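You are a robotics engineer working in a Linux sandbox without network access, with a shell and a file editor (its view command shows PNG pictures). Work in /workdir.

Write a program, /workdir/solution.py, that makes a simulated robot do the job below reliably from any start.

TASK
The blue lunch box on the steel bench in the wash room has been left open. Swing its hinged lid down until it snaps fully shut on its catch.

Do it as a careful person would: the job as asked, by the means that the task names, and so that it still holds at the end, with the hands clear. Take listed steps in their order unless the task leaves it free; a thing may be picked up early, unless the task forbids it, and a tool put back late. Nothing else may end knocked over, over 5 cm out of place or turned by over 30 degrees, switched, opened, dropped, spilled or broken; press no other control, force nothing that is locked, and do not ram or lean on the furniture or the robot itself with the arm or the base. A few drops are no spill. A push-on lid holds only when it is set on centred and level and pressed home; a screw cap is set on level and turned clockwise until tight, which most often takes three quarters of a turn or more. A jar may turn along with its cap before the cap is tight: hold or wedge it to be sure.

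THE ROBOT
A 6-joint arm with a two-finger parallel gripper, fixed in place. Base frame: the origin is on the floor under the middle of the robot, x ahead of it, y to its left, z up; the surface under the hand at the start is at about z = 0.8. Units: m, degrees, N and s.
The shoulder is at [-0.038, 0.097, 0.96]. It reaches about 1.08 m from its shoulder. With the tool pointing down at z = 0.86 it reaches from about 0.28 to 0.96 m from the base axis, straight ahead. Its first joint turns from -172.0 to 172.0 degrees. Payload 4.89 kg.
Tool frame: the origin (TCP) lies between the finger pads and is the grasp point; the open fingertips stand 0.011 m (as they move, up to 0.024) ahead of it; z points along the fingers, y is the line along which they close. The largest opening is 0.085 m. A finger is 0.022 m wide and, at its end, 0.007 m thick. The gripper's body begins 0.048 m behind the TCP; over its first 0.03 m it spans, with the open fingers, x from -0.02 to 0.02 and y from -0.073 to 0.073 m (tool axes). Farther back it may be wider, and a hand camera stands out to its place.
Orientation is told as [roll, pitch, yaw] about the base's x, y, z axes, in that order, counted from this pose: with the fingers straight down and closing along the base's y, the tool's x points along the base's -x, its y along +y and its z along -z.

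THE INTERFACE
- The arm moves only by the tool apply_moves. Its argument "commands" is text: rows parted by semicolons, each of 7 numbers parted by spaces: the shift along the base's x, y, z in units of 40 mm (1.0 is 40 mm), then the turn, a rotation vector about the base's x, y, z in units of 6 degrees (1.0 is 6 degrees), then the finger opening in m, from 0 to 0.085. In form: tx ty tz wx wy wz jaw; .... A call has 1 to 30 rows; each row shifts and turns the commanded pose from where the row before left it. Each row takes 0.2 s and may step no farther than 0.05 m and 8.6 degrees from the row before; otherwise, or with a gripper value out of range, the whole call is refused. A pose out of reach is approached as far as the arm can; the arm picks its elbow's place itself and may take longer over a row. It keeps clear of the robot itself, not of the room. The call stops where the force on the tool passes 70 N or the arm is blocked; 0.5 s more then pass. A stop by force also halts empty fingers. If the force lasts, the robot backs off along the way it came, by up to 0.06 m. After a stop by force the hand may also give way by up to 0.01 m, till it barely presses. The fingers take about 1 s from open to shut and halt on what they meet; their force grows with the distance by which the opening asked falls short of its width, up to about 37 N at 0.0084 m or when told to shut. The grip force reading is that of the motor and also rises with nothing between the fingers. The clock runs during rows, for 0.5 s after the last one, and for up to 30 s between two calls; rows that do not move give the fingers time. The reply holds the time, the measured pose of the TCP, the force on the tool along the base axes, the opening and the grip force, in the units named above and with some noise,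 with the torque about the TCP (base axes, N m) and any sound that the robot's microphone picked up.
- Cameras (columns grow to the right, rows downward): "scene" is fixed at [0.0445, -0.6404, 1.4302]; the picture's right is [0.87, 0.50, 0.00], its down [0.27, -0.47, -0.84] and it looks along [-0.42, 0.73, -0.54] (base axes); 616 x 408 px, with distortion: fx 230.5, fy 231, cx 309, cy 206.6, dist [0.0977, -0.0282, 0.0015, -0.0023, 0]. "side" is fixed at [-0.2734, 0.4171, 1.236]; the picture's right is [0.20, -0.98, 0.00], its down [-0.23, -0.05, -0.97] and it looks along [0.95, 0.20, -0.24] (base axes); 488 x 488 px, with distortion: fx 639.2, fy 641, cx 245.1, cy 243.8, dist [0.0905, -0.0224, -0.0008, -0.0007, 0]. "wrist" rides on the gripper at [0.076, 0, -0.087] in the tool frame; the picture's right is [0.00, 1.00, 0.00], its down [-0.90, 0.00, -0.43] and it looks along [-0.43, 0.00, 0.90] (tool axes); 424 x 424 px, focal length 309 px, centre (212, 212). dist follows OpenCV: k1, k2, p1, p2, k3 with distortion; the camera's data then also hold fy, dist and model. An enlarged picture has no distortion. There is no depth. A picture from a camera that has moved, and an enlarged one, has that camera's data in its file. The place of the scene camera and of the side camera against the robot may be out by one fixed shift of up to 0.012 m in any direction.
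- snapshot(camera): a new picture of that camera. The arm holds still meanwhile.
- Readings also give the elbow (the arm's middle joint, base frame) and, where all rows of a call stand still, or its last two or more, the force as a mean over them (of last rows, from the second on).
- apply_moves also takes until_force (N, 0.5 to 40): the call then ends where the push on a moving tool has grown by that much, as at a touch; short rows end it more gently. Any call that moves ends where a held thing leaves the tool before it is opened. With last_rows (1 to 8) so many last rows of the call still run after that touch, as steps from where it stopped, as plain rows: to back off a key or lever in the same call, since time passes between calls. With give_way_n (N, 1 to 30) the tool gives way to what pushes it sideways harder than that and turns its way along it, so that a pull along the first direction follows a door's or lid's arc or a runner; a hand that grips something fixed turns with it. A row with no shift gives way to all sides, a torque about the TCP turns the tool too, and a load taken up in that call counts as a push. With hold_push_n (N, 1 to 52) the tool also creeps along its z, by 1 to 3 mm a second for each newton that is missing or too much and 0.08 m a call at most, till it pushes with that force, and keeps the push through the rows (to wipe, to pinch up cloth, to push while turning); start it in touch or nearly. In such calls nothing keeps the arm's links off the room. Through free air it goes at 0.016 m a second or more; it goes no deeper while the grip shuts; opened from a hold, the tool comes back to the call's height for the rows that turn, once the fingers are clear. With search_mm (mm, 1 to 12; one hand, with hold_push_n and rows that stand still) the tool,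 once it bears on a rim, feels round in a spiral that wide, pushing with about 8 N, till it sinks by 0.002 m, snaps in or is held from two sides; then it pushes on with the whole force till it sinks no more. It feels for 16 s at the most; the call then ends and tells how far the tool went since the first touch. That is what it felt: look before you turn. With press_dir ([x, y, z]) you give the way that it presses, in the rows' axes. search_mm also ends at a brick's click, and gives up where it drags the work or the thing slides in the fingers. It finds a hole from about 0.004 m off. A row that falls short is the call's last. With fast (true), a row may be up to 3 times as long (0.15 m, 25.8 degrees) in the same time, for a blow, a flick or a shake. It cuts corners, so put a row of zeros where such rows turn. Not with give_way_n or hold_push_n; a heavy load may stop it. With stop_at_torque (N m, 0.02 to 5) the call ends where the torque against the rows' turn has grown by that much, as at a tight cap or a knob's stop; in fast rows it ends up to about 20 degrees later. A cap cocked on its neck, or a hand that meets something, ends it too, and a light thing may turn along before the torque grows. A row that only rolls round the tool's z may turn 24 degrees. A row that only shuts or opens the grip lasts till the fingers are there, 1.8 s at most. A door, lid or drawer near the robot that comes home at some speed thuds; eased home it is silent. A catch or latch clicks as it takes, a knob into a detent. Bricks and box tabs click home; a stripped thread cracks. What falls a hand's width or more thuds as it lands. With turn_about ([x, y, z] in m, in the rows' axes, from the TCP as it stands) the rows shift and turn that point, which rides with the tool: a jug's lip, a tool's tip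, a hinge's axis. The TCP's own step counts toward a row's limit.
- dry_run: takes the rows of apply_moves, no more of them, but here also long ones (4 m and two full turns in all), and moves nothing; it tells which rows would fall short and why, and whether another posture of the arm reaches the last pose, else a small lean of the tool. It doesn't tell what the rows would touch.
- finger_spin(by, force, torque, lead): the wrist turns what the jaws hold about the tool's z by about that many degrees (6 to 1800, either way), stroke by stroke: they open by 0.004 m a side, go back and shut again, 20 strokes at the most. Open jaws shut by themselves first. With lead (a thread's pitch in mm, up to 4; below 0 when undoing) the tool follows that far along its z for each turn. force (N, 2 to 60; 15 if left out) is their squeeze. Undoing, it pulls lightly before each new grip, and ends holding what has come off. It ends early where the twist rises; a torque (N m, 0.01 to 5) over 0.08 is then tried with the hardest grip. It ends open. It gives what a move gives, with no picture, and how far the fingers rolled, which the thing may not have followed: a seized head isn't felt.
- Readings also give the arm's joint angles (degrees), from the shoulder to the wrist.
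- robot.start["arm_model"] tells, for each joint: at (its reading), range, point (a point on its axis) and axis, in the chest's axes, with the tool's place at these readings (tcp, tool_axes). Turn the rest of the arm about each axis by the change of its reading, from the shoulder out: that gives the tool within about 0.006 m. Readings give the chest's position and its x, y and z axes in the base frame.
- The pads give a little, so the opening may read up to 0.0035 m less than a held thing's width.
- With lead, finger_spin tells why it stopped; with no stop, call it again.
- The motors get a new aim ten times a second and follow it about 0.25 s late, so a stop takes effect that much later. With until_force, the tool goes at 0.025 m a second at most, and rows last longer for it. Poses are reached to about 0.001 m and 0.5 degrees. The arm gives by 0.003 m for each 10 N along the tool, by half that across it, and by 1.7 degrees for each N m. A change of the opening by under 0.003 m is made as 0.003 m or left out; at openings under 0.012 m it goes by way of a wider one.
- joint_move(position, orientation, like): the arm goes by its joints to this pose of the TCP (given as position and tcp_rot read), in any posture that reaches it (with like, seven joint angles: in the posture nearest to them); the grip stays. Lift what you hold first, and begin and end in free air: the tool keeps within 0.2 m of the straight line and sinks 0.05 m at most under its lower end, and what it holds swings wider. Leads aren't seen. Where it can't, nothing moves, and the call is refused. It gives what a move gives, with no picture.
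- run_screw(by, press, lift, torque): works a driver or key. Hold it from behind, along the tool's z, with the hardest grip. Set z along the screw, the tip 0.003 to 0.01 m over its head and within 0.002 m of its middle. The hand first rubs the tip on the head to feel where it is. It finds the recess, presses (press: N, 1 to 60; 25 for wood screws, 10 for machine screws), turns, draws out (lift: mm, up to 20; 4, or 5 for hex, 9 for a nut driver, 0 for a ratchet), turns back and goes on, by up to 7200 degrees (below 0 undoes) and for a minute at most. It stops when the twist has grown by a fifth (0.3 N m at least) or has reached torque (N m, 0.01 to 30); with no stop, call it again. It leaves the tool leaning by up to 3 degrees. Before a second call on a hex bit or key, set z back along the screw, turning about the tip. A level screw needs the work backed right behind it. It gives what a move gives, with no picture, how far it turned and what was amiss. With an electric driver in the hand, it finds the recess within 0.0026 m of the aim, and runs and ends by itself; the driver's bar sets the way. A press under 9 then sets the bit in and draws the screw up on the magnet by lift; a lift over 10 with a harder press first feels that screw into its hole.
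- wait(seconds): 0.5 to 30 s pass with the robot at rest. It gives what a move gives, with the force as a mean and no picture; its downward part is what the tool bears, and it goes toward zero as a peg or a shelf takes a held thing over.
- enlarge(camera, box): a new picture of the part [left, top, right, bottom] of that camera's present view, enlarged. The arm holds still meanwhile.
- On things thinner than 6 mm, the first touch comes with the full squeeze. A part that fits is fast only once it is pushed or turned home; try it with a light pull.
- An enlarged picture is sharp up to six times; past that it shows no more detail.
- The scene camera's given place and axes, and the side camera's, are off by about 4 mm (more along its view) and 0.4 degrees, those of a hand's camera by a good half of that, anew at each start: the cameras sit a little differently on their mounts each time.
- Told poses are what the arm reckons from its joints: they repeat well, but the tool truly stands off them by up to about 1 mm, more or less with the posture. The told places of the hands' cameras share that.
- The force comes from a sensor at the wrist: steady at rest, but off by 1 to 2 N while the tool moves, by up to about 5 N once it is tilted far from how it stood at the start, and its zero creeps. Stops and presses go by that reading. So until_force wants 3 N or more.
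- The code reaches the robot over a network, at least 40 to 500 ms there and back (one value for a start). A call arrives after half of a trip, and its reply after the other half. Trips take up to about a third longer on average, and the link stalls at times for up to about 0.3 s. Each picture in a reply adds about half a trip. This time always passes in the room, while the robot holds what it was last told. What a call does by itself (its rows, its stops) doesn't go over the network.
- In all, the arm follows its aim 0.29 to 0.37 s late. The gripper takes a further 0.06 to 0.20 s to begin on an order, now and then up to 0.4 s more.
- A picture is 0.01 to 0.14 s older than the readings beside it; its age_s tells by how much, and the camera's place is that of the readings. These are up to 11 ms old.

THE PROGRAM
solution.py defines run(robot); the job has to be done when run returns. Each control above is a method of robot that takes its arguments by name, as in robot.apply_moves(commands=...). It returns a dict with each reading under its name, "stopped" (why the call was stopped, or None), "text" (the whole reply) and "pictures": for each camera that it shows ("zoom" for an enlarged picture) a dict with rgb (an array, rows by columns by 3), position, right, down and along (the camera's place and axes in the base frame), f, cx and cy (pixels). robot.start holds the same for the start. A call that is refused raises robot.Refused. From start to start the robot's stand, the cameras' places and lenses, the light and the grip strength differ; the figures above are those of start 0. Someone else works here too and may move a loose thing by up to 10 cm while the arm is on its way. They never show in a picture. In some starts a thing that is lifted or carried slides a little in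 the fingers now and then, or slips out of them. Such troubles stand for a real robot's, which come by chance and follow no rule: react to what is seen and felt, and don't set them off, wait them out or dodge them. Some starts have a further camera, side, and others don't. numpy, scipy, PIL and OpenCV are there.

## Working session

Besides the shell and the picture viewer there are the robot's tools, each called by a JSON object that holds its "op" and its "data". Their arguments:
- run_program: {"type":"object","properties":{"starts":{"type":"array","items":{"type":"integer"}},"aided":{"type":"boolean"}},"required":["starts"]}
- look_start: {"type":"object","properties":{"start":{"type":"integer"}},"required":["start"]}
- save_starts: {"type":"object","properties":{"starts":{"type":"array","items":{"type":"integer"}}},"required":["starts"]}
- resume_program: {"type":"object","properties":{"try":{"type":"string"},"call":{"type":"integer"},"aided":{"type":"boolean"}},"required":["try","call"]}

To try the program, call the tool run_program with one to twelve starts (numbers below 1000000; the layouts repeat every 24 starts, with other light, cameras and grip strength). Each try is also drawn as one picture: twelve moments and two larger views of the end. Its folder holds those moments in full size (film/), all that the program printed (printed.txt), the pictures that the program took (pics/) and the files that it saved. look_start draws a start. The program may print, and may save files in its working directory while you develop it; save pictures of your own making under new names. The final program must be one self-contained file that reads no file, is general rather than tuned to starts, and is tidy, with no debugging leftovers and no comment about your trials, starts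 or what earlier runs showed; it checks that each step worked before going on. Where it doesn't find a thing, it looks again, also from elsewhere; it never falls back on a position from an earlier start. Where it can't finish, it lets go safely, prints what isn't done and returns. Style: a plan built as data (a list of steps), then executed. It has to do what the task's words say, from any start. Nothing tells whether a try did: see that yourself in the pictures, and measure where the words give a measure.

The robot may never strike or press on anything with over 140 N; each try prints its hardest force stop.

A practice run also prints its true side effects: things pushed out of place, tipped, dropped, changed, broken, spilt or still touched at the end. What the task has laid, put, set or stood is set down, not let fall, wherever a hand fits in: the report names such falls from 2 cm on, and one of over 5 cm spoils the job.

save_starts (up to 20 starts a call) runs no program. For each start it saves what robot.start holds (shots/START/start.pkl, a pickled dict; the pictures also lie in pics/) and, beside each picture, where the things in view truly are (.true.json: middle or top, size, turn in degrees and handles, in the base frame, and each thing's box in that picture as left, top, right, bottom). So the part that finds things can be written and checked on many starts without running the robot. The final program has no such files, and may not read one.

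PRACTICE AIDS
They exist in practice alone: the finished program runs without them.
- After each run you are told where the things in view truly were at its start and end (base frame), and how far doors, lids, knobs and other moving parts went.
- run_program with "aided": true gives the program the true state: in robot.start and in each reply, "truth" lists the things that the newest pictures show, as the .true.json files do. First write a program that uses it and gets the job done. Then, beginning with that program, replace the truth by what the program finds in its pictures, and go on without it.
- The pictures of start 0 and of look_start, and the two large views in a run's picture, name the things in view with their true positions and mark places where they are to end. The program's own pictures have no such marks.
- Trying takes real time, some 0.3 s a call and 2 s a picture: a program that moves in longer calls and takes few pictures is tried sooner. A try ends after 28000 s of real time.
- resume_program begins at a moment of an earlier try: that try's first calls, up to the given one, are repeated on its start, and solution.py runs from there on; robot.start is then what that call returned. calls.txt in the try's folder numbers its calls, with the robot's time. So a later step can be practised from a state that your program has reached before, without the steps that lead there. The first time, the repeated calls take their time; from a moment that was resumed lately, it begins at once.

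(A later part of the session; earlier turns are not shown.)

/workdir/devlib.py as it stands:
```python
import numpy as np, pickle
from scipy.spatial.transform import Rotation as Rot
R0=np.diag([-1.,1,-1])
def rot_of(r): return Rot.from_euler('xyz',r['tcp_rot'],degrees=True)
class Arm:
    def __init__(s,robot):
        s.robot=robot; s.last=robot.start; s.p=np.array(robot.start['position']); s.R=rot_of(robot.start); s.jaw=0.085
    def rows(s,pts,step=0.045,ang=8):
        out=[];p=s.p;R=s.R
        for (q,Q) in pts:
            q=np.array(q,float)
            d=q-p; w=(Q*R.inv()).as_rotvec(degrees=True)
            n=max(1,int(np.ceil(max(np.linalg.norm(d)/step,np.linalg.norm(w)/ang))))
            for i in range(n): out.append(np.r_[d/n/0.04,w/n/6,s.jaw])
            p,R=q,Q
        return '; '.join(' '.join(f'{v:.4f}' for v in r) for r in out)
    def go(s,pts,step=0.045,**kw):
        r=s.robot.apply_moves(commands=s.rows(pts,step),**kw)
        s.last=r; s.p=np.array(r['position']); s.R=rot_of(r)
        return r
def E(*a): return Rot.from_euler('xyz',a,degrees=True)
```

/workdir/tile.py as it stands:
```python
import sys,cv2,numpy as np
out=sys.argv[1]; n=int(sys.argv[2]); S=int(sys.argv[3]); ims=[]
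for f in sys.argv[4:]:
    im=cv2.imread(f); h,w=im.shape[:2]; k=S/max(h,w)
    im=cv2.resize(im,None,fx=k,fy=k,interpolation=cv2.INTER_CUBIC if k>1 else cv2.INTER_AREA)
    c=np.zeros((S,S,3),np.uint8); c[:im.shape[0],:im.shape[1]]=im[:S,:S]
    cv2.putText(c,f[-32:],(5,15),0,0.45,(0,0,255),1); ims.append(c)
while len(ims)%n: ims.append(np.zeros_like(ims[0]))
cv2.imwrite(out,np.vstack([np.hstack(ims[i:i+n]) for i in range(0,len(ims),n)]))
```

```bash
cd /workdir; head -22 runs/004_start2/printed.txt; ls runs/004_start2/pics/*.png | tr '\n' ' '; P=runs/004_start2/pics; L=($(ls $P/*wrist.png)); python3 tile.py tmp/t.png 4 480 ${L[1]} ${L[2]} ${L[3]} ${L[4]} ${L[5]} ${L[6]} ${L[7]} ${L[12]} ${L[17]} ${L[19]} ${L[-1]} $(ls $P/*side.png | tail -1)
```

```text
3.0 [0.4308, 0.6812, 1.0945] [-0.6, 1.1, 0.2] None [] | lid 75.0 [0.43, 0.801, 0.844] [-1.0, 0.0, 0.0]
[45.0, 25.3, 0.0, 76.1, 123.5, 69.2, 139.1]
    lid [(75.0, [0.43, 0.801, 0.844], [-1.0, 0.0, 0.0])]
4.6 [0.4294, 0.8227, 1.0709] [-0.1, 1.5, -0.5] None [] | lid 75.0 [0.43, 0.801, 0.844] [-1.0, 0.0, 0.0]
[52.6, 44.7, 0.0, 48.7, 118.1, 72.5, 146.6]
    lid [(75.0, [0.43, 0.801, 0.844], [-1.0, 0.0, 0.0])]
5.7 [0.4298, 0.8215, 0.9814] [-0.4, 1.6, -0.4] None [] | lid 75.0 [0.43, 0.801, 0.844] [-1.0, 0.0, 0.0]
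    lid [(75.0, [0.43, 0.801, 0.844], [-1.0, 0.0, 0.0])]
7.0 [0.4307, 0.8055, 0.9845] [0.0, 1.6, -0.2] None [] | lid 74.5 [0.43, 0.801, 0.845] [-1.0, 0.0, 0.0]
    lid [(74.5, [0.43, 0.801, 0.845], [-1.0, 0.0, 0.0])]
8.1 [0.4299, 0.7946, 0.985] [-0.2, 1.3, -0.1] None [] | lid 67.9 [0.43, 0.801, 0.845] [-1.0, 0.0, 0.0]
    lid [(67.1, [0.43, 0.801, 0.845], [-1.0, 0.0, 0.0])]
9.2 [0.4295, 0.7847, 0.9858] [0.0, 1.5, 0.0] None [] | lid 2.6 [0.43, 0.801, 0.845] [-1.0, 0.0, 0.0]
    lid [(2.6, [0.43, 0.801, 0.845], [-1.0, 0.0, 0.0])]
10.6 [0.4304, 0.763, 0.9828] [0.1, 1.9, -0.4] None [] | lid 2.6 [0.43, 0.801, 0.845] [-1.0, 0.0, 0.0]
    lid [(2.6, [0.43, 0.801, 0.845], [-1.0, 0.0, 0.0])]
11.9 [0.4298, 0.744, 0.9767] [0.2, 1.3, 0.1] None [] | lid 2.6 [0.43, 0.801, 0.845] [-1.0, 0.0, 0.0]
    lid [(2.6, [0.43, 0.801, 0.845], [-1.0, 0.0, 0.0])]
13.2 [0.4303, 0.7252, 0.9672] [-0.1, 0.8, -0.4] None [] | lid 2.6 [0.43, 0.801, 0.845] [-1.0, 0.0, 0.0]
    lid [(2.6, [0.43, 0.801, 0.845], [-1.0, 0.0, 0.0])]
14.5 [0.4301, 0.7071, 0.954] [-0.1, 1.6, -0.7] None [] | lid 2.6 [0.43, 0.801, 0.845] [-1.0, 0.0, 0.0]
    lid [(2.6, [0.43, 0.801, 0.845], [-1.0, 0.0, 0.0])]
runs/004_start2/pics/000_scene.png runs/004_start2/pics/000_side.png runs/004_start2/pics/000_wrist.png runs/004_start2/pics/002_wrist.png runs/004_start2/pics/004_wrist.png runs/004_start2/pics/007_wrist.png runs/004_start2/pics/009_wrist.png runs/004_start2/pics/011_wrist.png runs/004_start2/pics/013_wrist.png runs/004_start2/pics/015_wrist.png runs/004_start2/pics/018_wrist.png runs/004_start2/pics/020_wrist.png runs/004_start2/pics/022_wrist.png runs/004_start2/pics/024_wrist.png runs/004_start2/pics/027_wrist.png runs/004_start2/pics/029_wrist.png runs/004_start2/pics/031_wrist.png runs/004_start2/pics/033_wrist.png runs/004_start2/pics/036_wrist.png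 runs/004_start2/pics/038_wrist.png runs/004_start2/pics/040_wrist.png runs/004_start2/pics/042_wrist.png runs/004_start2/pics/045_wrist.png runs/004_start2/pics/047_wrist.png runs/004_start2/pics/049_wrist.png runs/004_start2/pics/052_wrist.png runs/004_start2/pics/053_side.png runs/004_start2/pics/054_scene.png 
```

View /workdir/tmp/t.png

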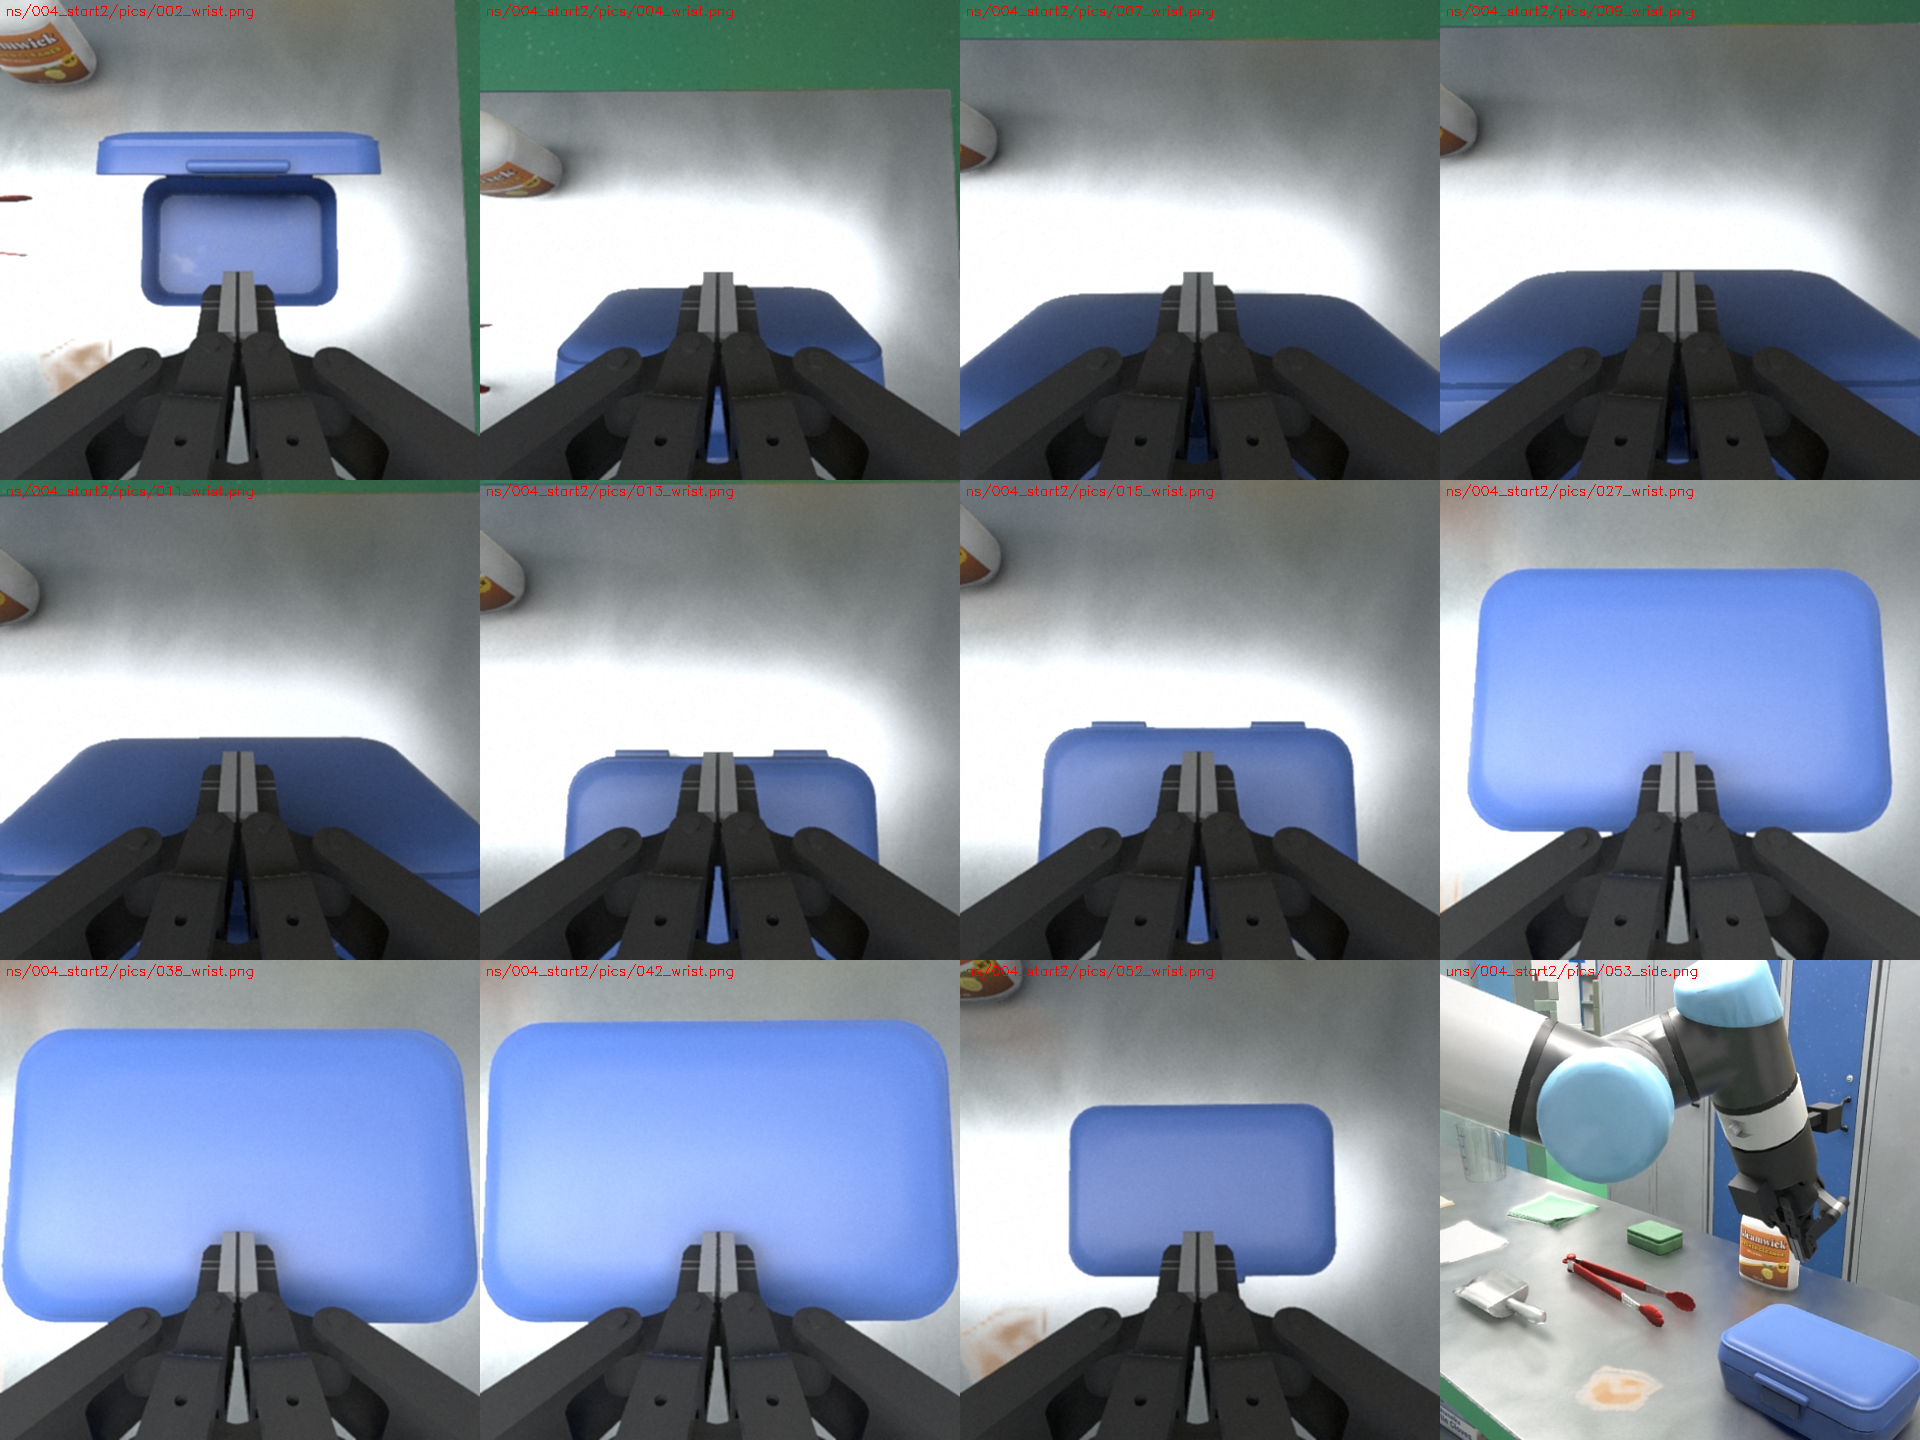

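{"op": "save_starts", "data": {"starts": [40,41,42,43,44,45,46,47,48,49,50,51,52,53,54,55,56,57,58,59]}}

```text
shots/40: start.pkl, pics/000_scene.true.json, pics/000_wrist.true.json, pics/000_side.true.json
shots/41: start.pkl, pics/000_scene.true.json, pics/000_wrist.true.json, pics/000_side.true.json
shots/42: start.pkl, pics/000_scene.true.json, pics/000_wrist.true.json, pics/000_side.true.json
shots/43: start.pkl, pics/000_scene.true.json, pics/000_wrist.true.json, pics/000_side.true.json
shots/44: start.pkl, pics/000_scene.true.json, pics/000_wrist.true.json, pics/000_side.true.json
shots/45: start.pkl, pics/000_scene.true.json, pics/000_wrist.true.json, pics/000_side.true.json
shots/46: start.pkl, pics/000_scene.true.json, pics/000_wrist.true.json, pics/000_side.true.json
shots/47: start.pkl, pics/000_scene.true.json, pics/000_wrist.true.json, pics/000_side.true.json
shots/48: start.pkl, pics/000_scene.true.json, pics/000_wrist.true.json, pics/000_side.true.json
shots/49: start.pkl, pics/000_scene.true.json, pics/000_wrist.true.json, pics/000_side.true.json
shots/50: start.pkl, pics/000_scene.true.json, pics/000_wrist.true.json, pics/000_side.true.json
shots/51: start.pkl, pics/000_scene.true.json, pics/000_wrist.true.json, pics/000_side.true.json
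shots/52: start.pkl, pics/000_scene.true.json, pics/000_wrist.true.json, pics/000_side.true.json
shots/53: start.pkl, pics/000_scene.true.json, pics/000_wrist.true.json, pics/000_side.true.json
shots/54: start.pkl, pics/000_scene.true.json, pics/000_wrist.true.json, pics/000_side.true.json
shots/55: start.pkl, pics/000_scene.true.json, pics/000_wrist.true.json, pics/000_side.true.json
shots/56: start.pkl, pics/000_scene.true.json, pics/000_wrist.true.json, pics/000_side.true.json
shots/57: start.pkl, pics/000_scene.true.json, pics/000_wrist.true.json, pics/000_side.true.json
shots/58: start.pkl, pics/000_scene.true.json, pics/000_wrist.true.json, pics/000_side.true.json
shots/59: start.pkl, pics/000_scene.true.json, pics/000_wrist.true.json, pics/000_side.true.json
```

{"op": "save_starts", "data": {"starts": [60,61,62,63,64,65,66,67,68,69,70,71,72,73,74,75,76,77,78,79]}}

```text
shots/60: start.pkl, pics/000_scene.true.json, pics/000_wrist.true.json, pics/000_side.true.json
shots/61: start.pkl, pics/000_scene.true.json, pics/000_wrist.true.json, pics/000_side.true.json
shots/62: start.pkl, pics/000_scene.true.json, pics/000_wrist.true.json, pics/000_side.true.json
shots/63: start.pkl, pics/000_scene.true.json, pics/000_wrist.true.json, pics/000_side.true.json
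shots/64: start.pkl, pics/000_scene.true.json, pics/000_wrist.true.json, pics/000_side.true.json
shots/65: start.pkl, pics/000_scene.true.json, pics/000_wrist.true.json, pics/000_side.true.json
shots/66: start.pkl, pics/000_scene.true.json, pics/000_wrist.true.json, pics/000_side.true.json
shots/67: start.pkl, pics/000_scene.true.json, pics/000_wrist.true.json, pics/000_side.true.json
shots/68: start.pkl, pics/000_scene.true.json, pics/000_wrist.true.json, pics/000_side.true.json
shots/69: start.pkl, pics/000_scene.true.json, pics/000_wrist.true.json, pics/000_side.true.json
shots/70: start.pkl, pics/000_scene.true.json, pics/000_wrist.true.json, pics/000_side.true.json
shots/71: start.pkl, pics/000_scene.true.json, pics/000_wrist.true.json, pics/000_side.true.json
shots/72: start.pkl, pics/000_scene.true.json, pics/000_wrist.true.json, pics/000_side.true.json
shots/73: start.pkl, pics/000_scene.true.json, pics/000_wrist.true.json, pics/000_side.true.json
shots/74: start.pkl, pics/000_scene.true.json, pics/000_wrist.true.json, pics/000_side.true.json
shots/75: start.pkl, pics/000_scene.true.json, pics/000_wrist.true.json, pics/000_side.true.json
shots/76: start.pkl, pics/000_scene.true.json, pics/000_wrist.true.json, pics/000_side.true.json
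shots/77: start.pkl, pics/000_scene.true.json, pics/000_wrist.true.json, pics/000_side.true.json
shots/78: start.pkl, pics/000_scene.true.json, pics/000_wrist.true.json, pics/000_side.true.json
shots/79: start.pkl, pics/000_scene.true.json, pics/000_wrist.true.json, pics/000_side.true.json
```

```bash
cd /workdir; python3 - <<'E'
import pickle,os,json,numpy as np,cv2,collections
from devlib import *
C=collections.Counter(); W=[]
ims=[]
for i in sorted(int(x) for x in os.listdir('shots')):
    s=pickle.load(open(f'shots/{i}/start.pkl','rb'))
    l=[t for t in json.load(open(f'shots/{i}/pics/000_scene.true.json'))['things'] if t['name']=='lunch box lid'][0]
    C[(tuple(l['pivot']),l['now'],tuple(s['pictures']))]+=1
    w=s['pictures']['wrist']; R=rot_of(s).as_matrix()@R0
    W.append(np.r_[R.T@(w['position']-s['position']),R.T@w['along'],w['f'],w['cx'],w['cy'],w['rgb'].shape[0],'dist' in w,s['position']])
    if i in (0,7,9,25,31,5,19,28):
        im=w['rgb'].astype(float); b=(im[...,2]-im[...,:2].max(2))/(im[...,2]+15)
        ims.append(np.vstack([w['rgb'][...,::-1],cv2.applyColorMap(np.clip(b*512,0,255).astype(np.uint8),cv2.COLORMAP_JET)]))
print(C); W=np.array(W); np.set_printoptions(precision=4,suppress=True); print(W.min(0),W.max(0),sep='\n')
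cv2.imwrite('tmp/t.png',np.vstack([np.hstack(ims[:4]),np.hstack(ims[4:])]))
E
```

```text
Counter({((0.43, 0.801, 0.844), 75.0, ('scene', 'wrist', 'side')): 50, ((0.43, 0.751, 0.844), 75.0, ('scene', 'wrist', 'side')): 15, ((0.38, 0.801, 0.844), 75.0, ('scene', 'wrist', 'side')): 15})
[  0.075   -0.0006  -0.0873  -0.4326  -0.0028   0.9016 308.6    212.
 212.     424.       0.      -0.1115   0.1406   1.1167]
[  0.0766   0.0007  -0.0867  -0.4282   0.0023   0.9036 308.6    212.
 212.     424.       0.       0.5472   0.5822   1.225 ]
```

View /workdir/tmp/t.png

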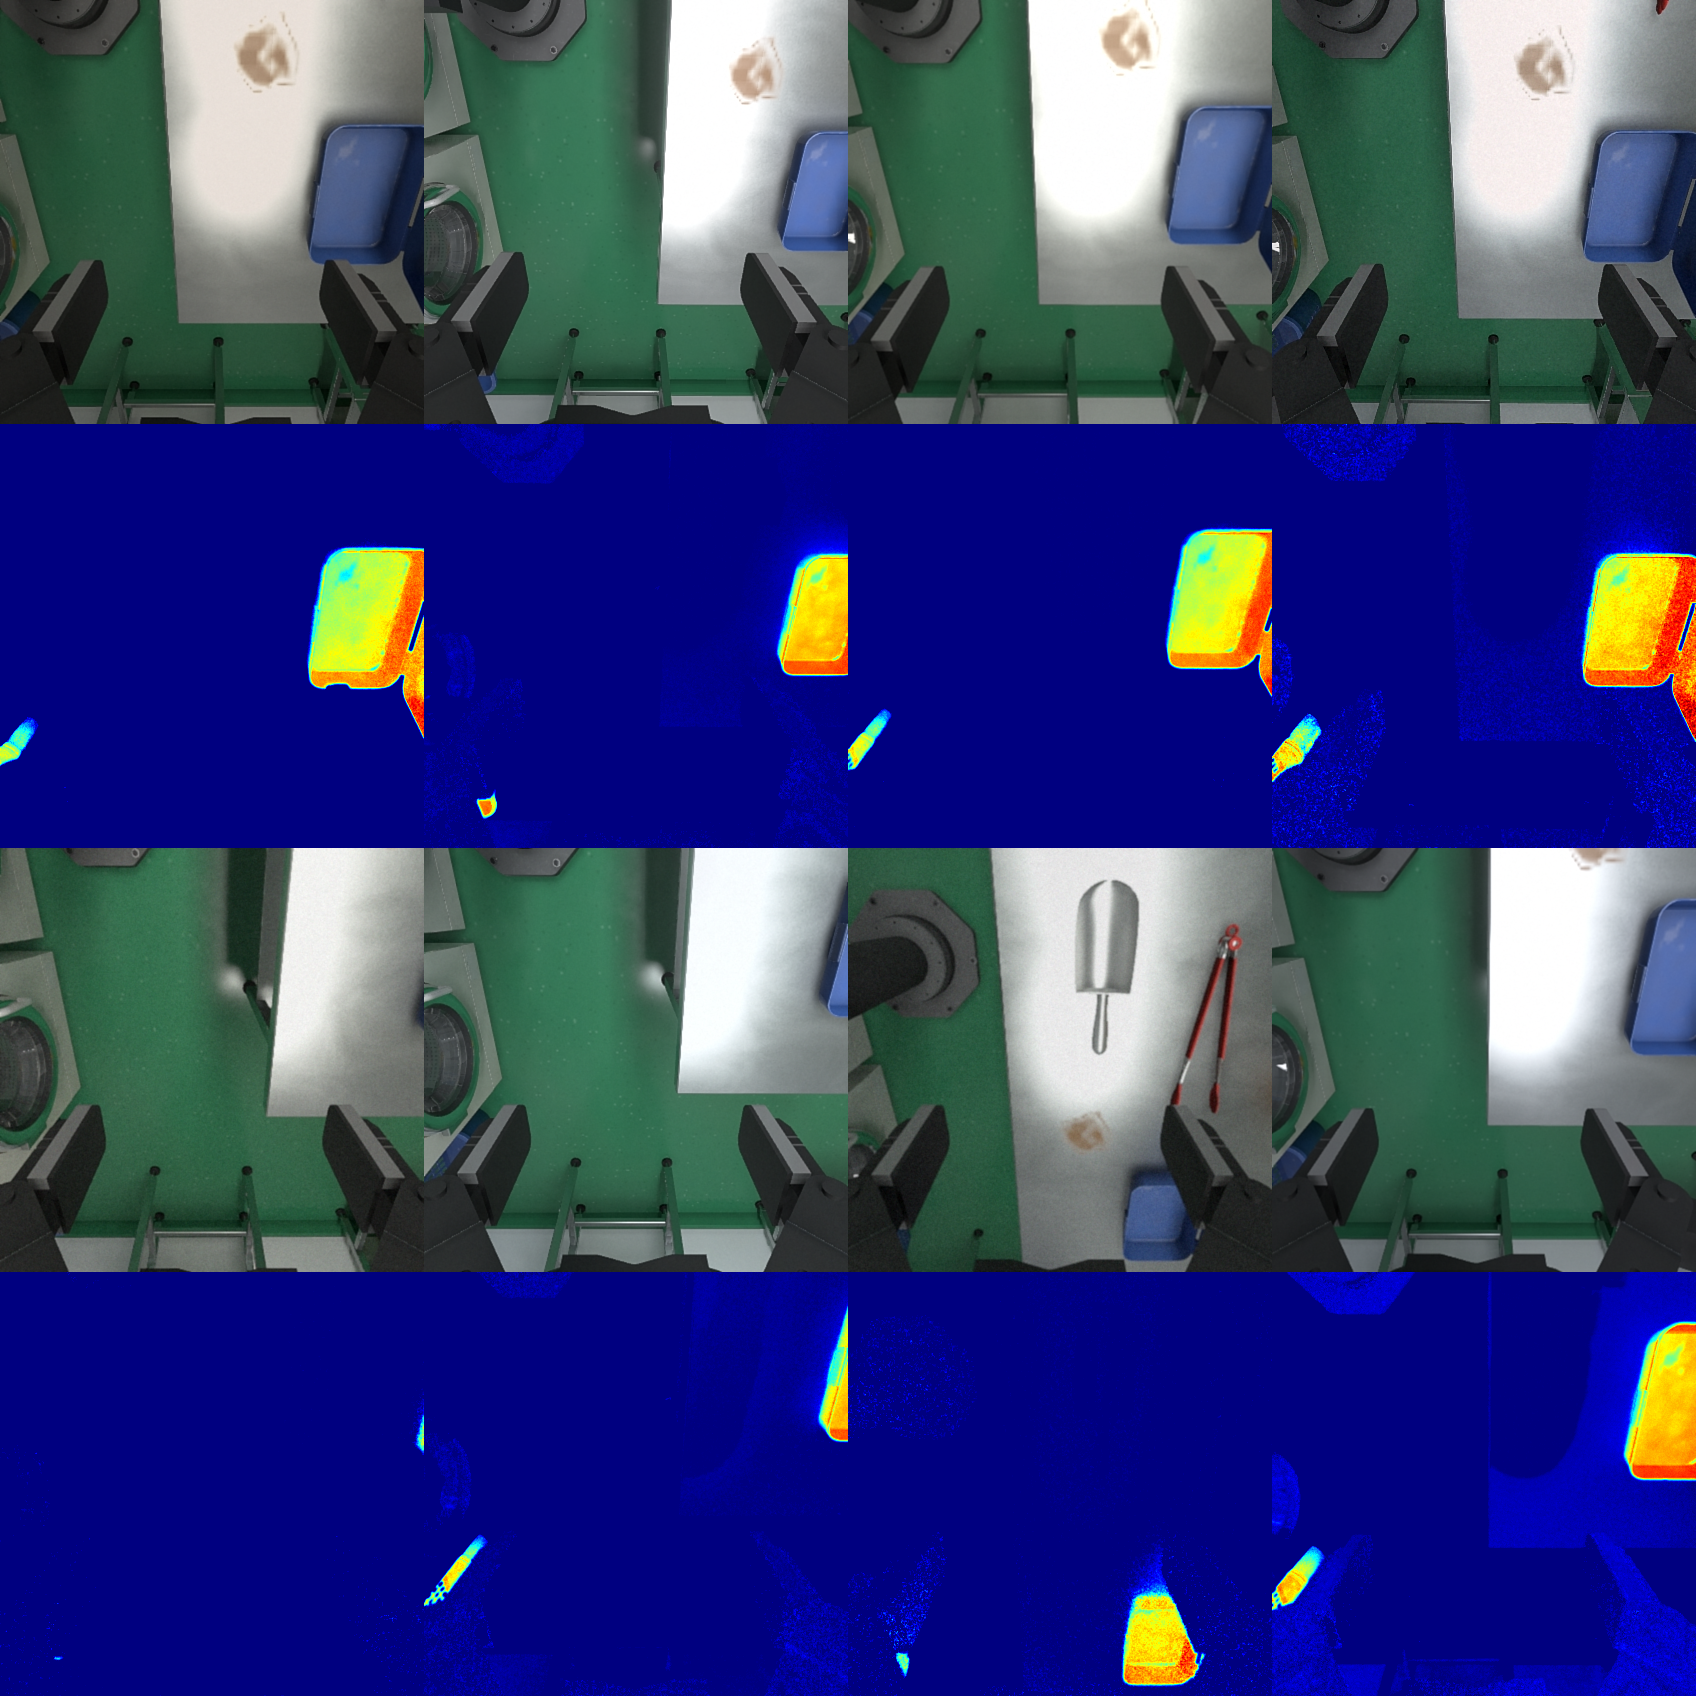

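```bash
cd /workdir; cat > calib.py <<'E'
import pickle,numpy as np,cv2
from scipy.optimize import least_squares
from scipy import ndimage as ndi
def ring(hx,hy,r,z,cy=0):
    a=np.radians(np.linspace(0,90,5)); q=np.c_[hx-r+r*np.cos(a),hy-r+r*np.sin(a)]
    q=np.vstack([q*s for s in ((1,1),(-1,1),(-1,-1),(1,-1))]); return np.c_[q[:,0],q[:,1]+cy,np.full(len(q),z)]
def blk(hx,y0,y1,z0,z1): return np.array([[x,y,z] for x in (-hx,hx) for y in (y0,y1) for z in (z0,z1)])
names='hx hy r taper lh chamf top ins cx cy cz lx ly lz0 lz1 kx'.split()
d0=np.array([.105,.067,.024,.007,.019,.005,.026,.0,.025,.072,.025,.03,.074,.046,.053,.065])
def parts(d,s):
    hx,hy,r,tp,lh,ch,top,ins,cx,cy,cz,lx,ly,lz0,lz1,kx=d
    tray=np.vstack([ring(hx,hy,r,.043),ring(hx-tp,hy-tp,r-tp,0)])
    lid=np.vstack([ring(hx+ins,hy+ins,r+ins,.044),ring(hx+ins,hy+ins,r+ins,.044+lh),ring(hx-ch,hy-ch,r-ch,.044+top)])
    t=np.radians(s[4]); c,n=np.cos(t),np.sin(t); P=np.array([0,.071,.044])
    M=np.array([[1,0,0],[0,c,n],[0,-n,c]])
    L=lambda q:(q-P)@M.T+P
    out=[tray,L(lid),blk(cx,-cy,-.06,cz,.042),L(blk(lx,-ly,-.06,lz0,lz1)),blk(kx,.06,.074,.041,.047)]
    return [q+s[:3] for q in out]
def proj(pic,q):
    q=q-pic['position']; z=q@pic['along']
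    return np.c_[pic['cx']+pic['f']*(q@pic['right'])/z,pic['cy']+pic['f']*(q@pic['down'])/z]-OFF
OFF=0.5
def sd(h,p):
    e=np.roll(h,-1,0)-h; n=np.c_[e[:,1],-e[:,0]]/np.linalg.norm(e,axis=1)[:,None]
    return (p@n.T-(n*h).sum(1)).max(1)
def hull(p):
    return p[cv2.convexHull(p.astype(np.float32),returnPoints=False)[:,0]]
def edge(pic):
    im=cv2.GaussianBlur(pic['rgb'].astype(np.float32),(0,0),0.8); b=(im[...,2]-im[...,:2].max(2))/(im[...,2]+15)
    m=b>0.17; lab,n=ndi.label(m); m=lab==1+np.argmax(np.bincount(lab.ravel())[1:])
    dark=cv2.dilate(((im.max(2)<70)&(b<0.1)).astype(np.uint8),np.ones((13,13)))>0
    dark[:235]=False
    c=max(cv2.findContours(m.astype(np.uint8),cv2.RETR_EXTERNAL,cv2.CHAIN_APPROX_NONE)[0],key=len)[:,0]
    k=~dark[c[:,1],c[:,0]]&(c.min(1)>2)&(c.max(1)<m.shape[0]-3)&~((abs(c[:,0]-212)<45)&(c[:,1]>228))
    return c[k].astype(float)
A=[r['pictures']['wrist'] for r in pickle.load(open('runs/003_start0/out.pkl','rb')) if 'wrist' in r['pictures']]
B=[r['pictures']['wrist'] for r in pickle.load(open('runs/004_start2/out.pkl','rb')) if 'wrist' in r['pictures']]
V=[(p,np.array([.43,.68,.8,0,75]),0) for p in A]+[(B[i],np.array([.43,.73,.8,0,a]),1) for i,a in ((0,75),(1,75),(2,75),(6,2.6),(8,2.6),(11,2.6),(19,0),(-1,0))]
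Ed=[edge(v[0]) for v in V]
def cam(p,e):
    from scipy.spatial.transform import Rotation as Rot
    M=np.c_[p['right'],p['down'],p['along']]; N=M@Rot.from_rotvec(e[3:]).as_matrix()
    return dict(p,position=p['position']+M@e[:3],right=N[:,0],down=N[:,1],along=N[:,2])
def res(x):
    out=[(x[:16]-d0)/0.004,x[16:]/np.tile([.002]*3+[.004]*3,2)*2]
    for (p,s,k),e in zip(V,Ed):
        p=cam(p,x[16+6*k:22+6*k])
        out.append(np.min([sd(hull(proj(p,q)),e) for q in parts(x[:16],s)],0)+0.5)
    return np.concatenate(out)
x=least_squares(res,np.r_[d0,np.zeros(12)],loss='soft_l1',x_scale=0.001,diff_step=None).x
print(dict(zip(names,x.round(4).tolist())),x[16:].round(4),np.median(abs(res(x))))
ims=[]
for (p,s,k),e in zip(V,Ed):
    p=cam(p,x[16+6*k:22+6*k]); im=p['rgb'][...,::-1].copy()
    for q in parts(x[:16],s): cv2.polylines(im,[(hull(proj(p,q))*16).astype(np.int32)],True,(0,0,255),1,cv2.LINE_AA,4)
    ims.append(im)
cv2.imwrite('tmp/t.png',np.vstack([np.hstack(ims[i:i+4]) for i in (0,4,8)]))
E
python3 calib.py
```

```text
{'hx': 0.103, 'hy': 0.0678, 'r': 0.0251, 'taper': 0.0071, 'lh': 0.0206, 'chamf': 0.0052, 'top': 0.0267, 'ins': -0.0016, 'cx': 0.025, 'cy': 0.0697, 'cz': 0.0339, 'lx': 0.03, 'ly': 0.074, 'lz0': 0.046, 'lz1': 0.053, 'kx': 0.0712} [-0.0049  0.0036  0.0013  0.0108  0.0126  0.0016  0.0013  0.0016 -0.0012
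  0.0045 -0.0022 -0.0004] 0.7276263223064845
```

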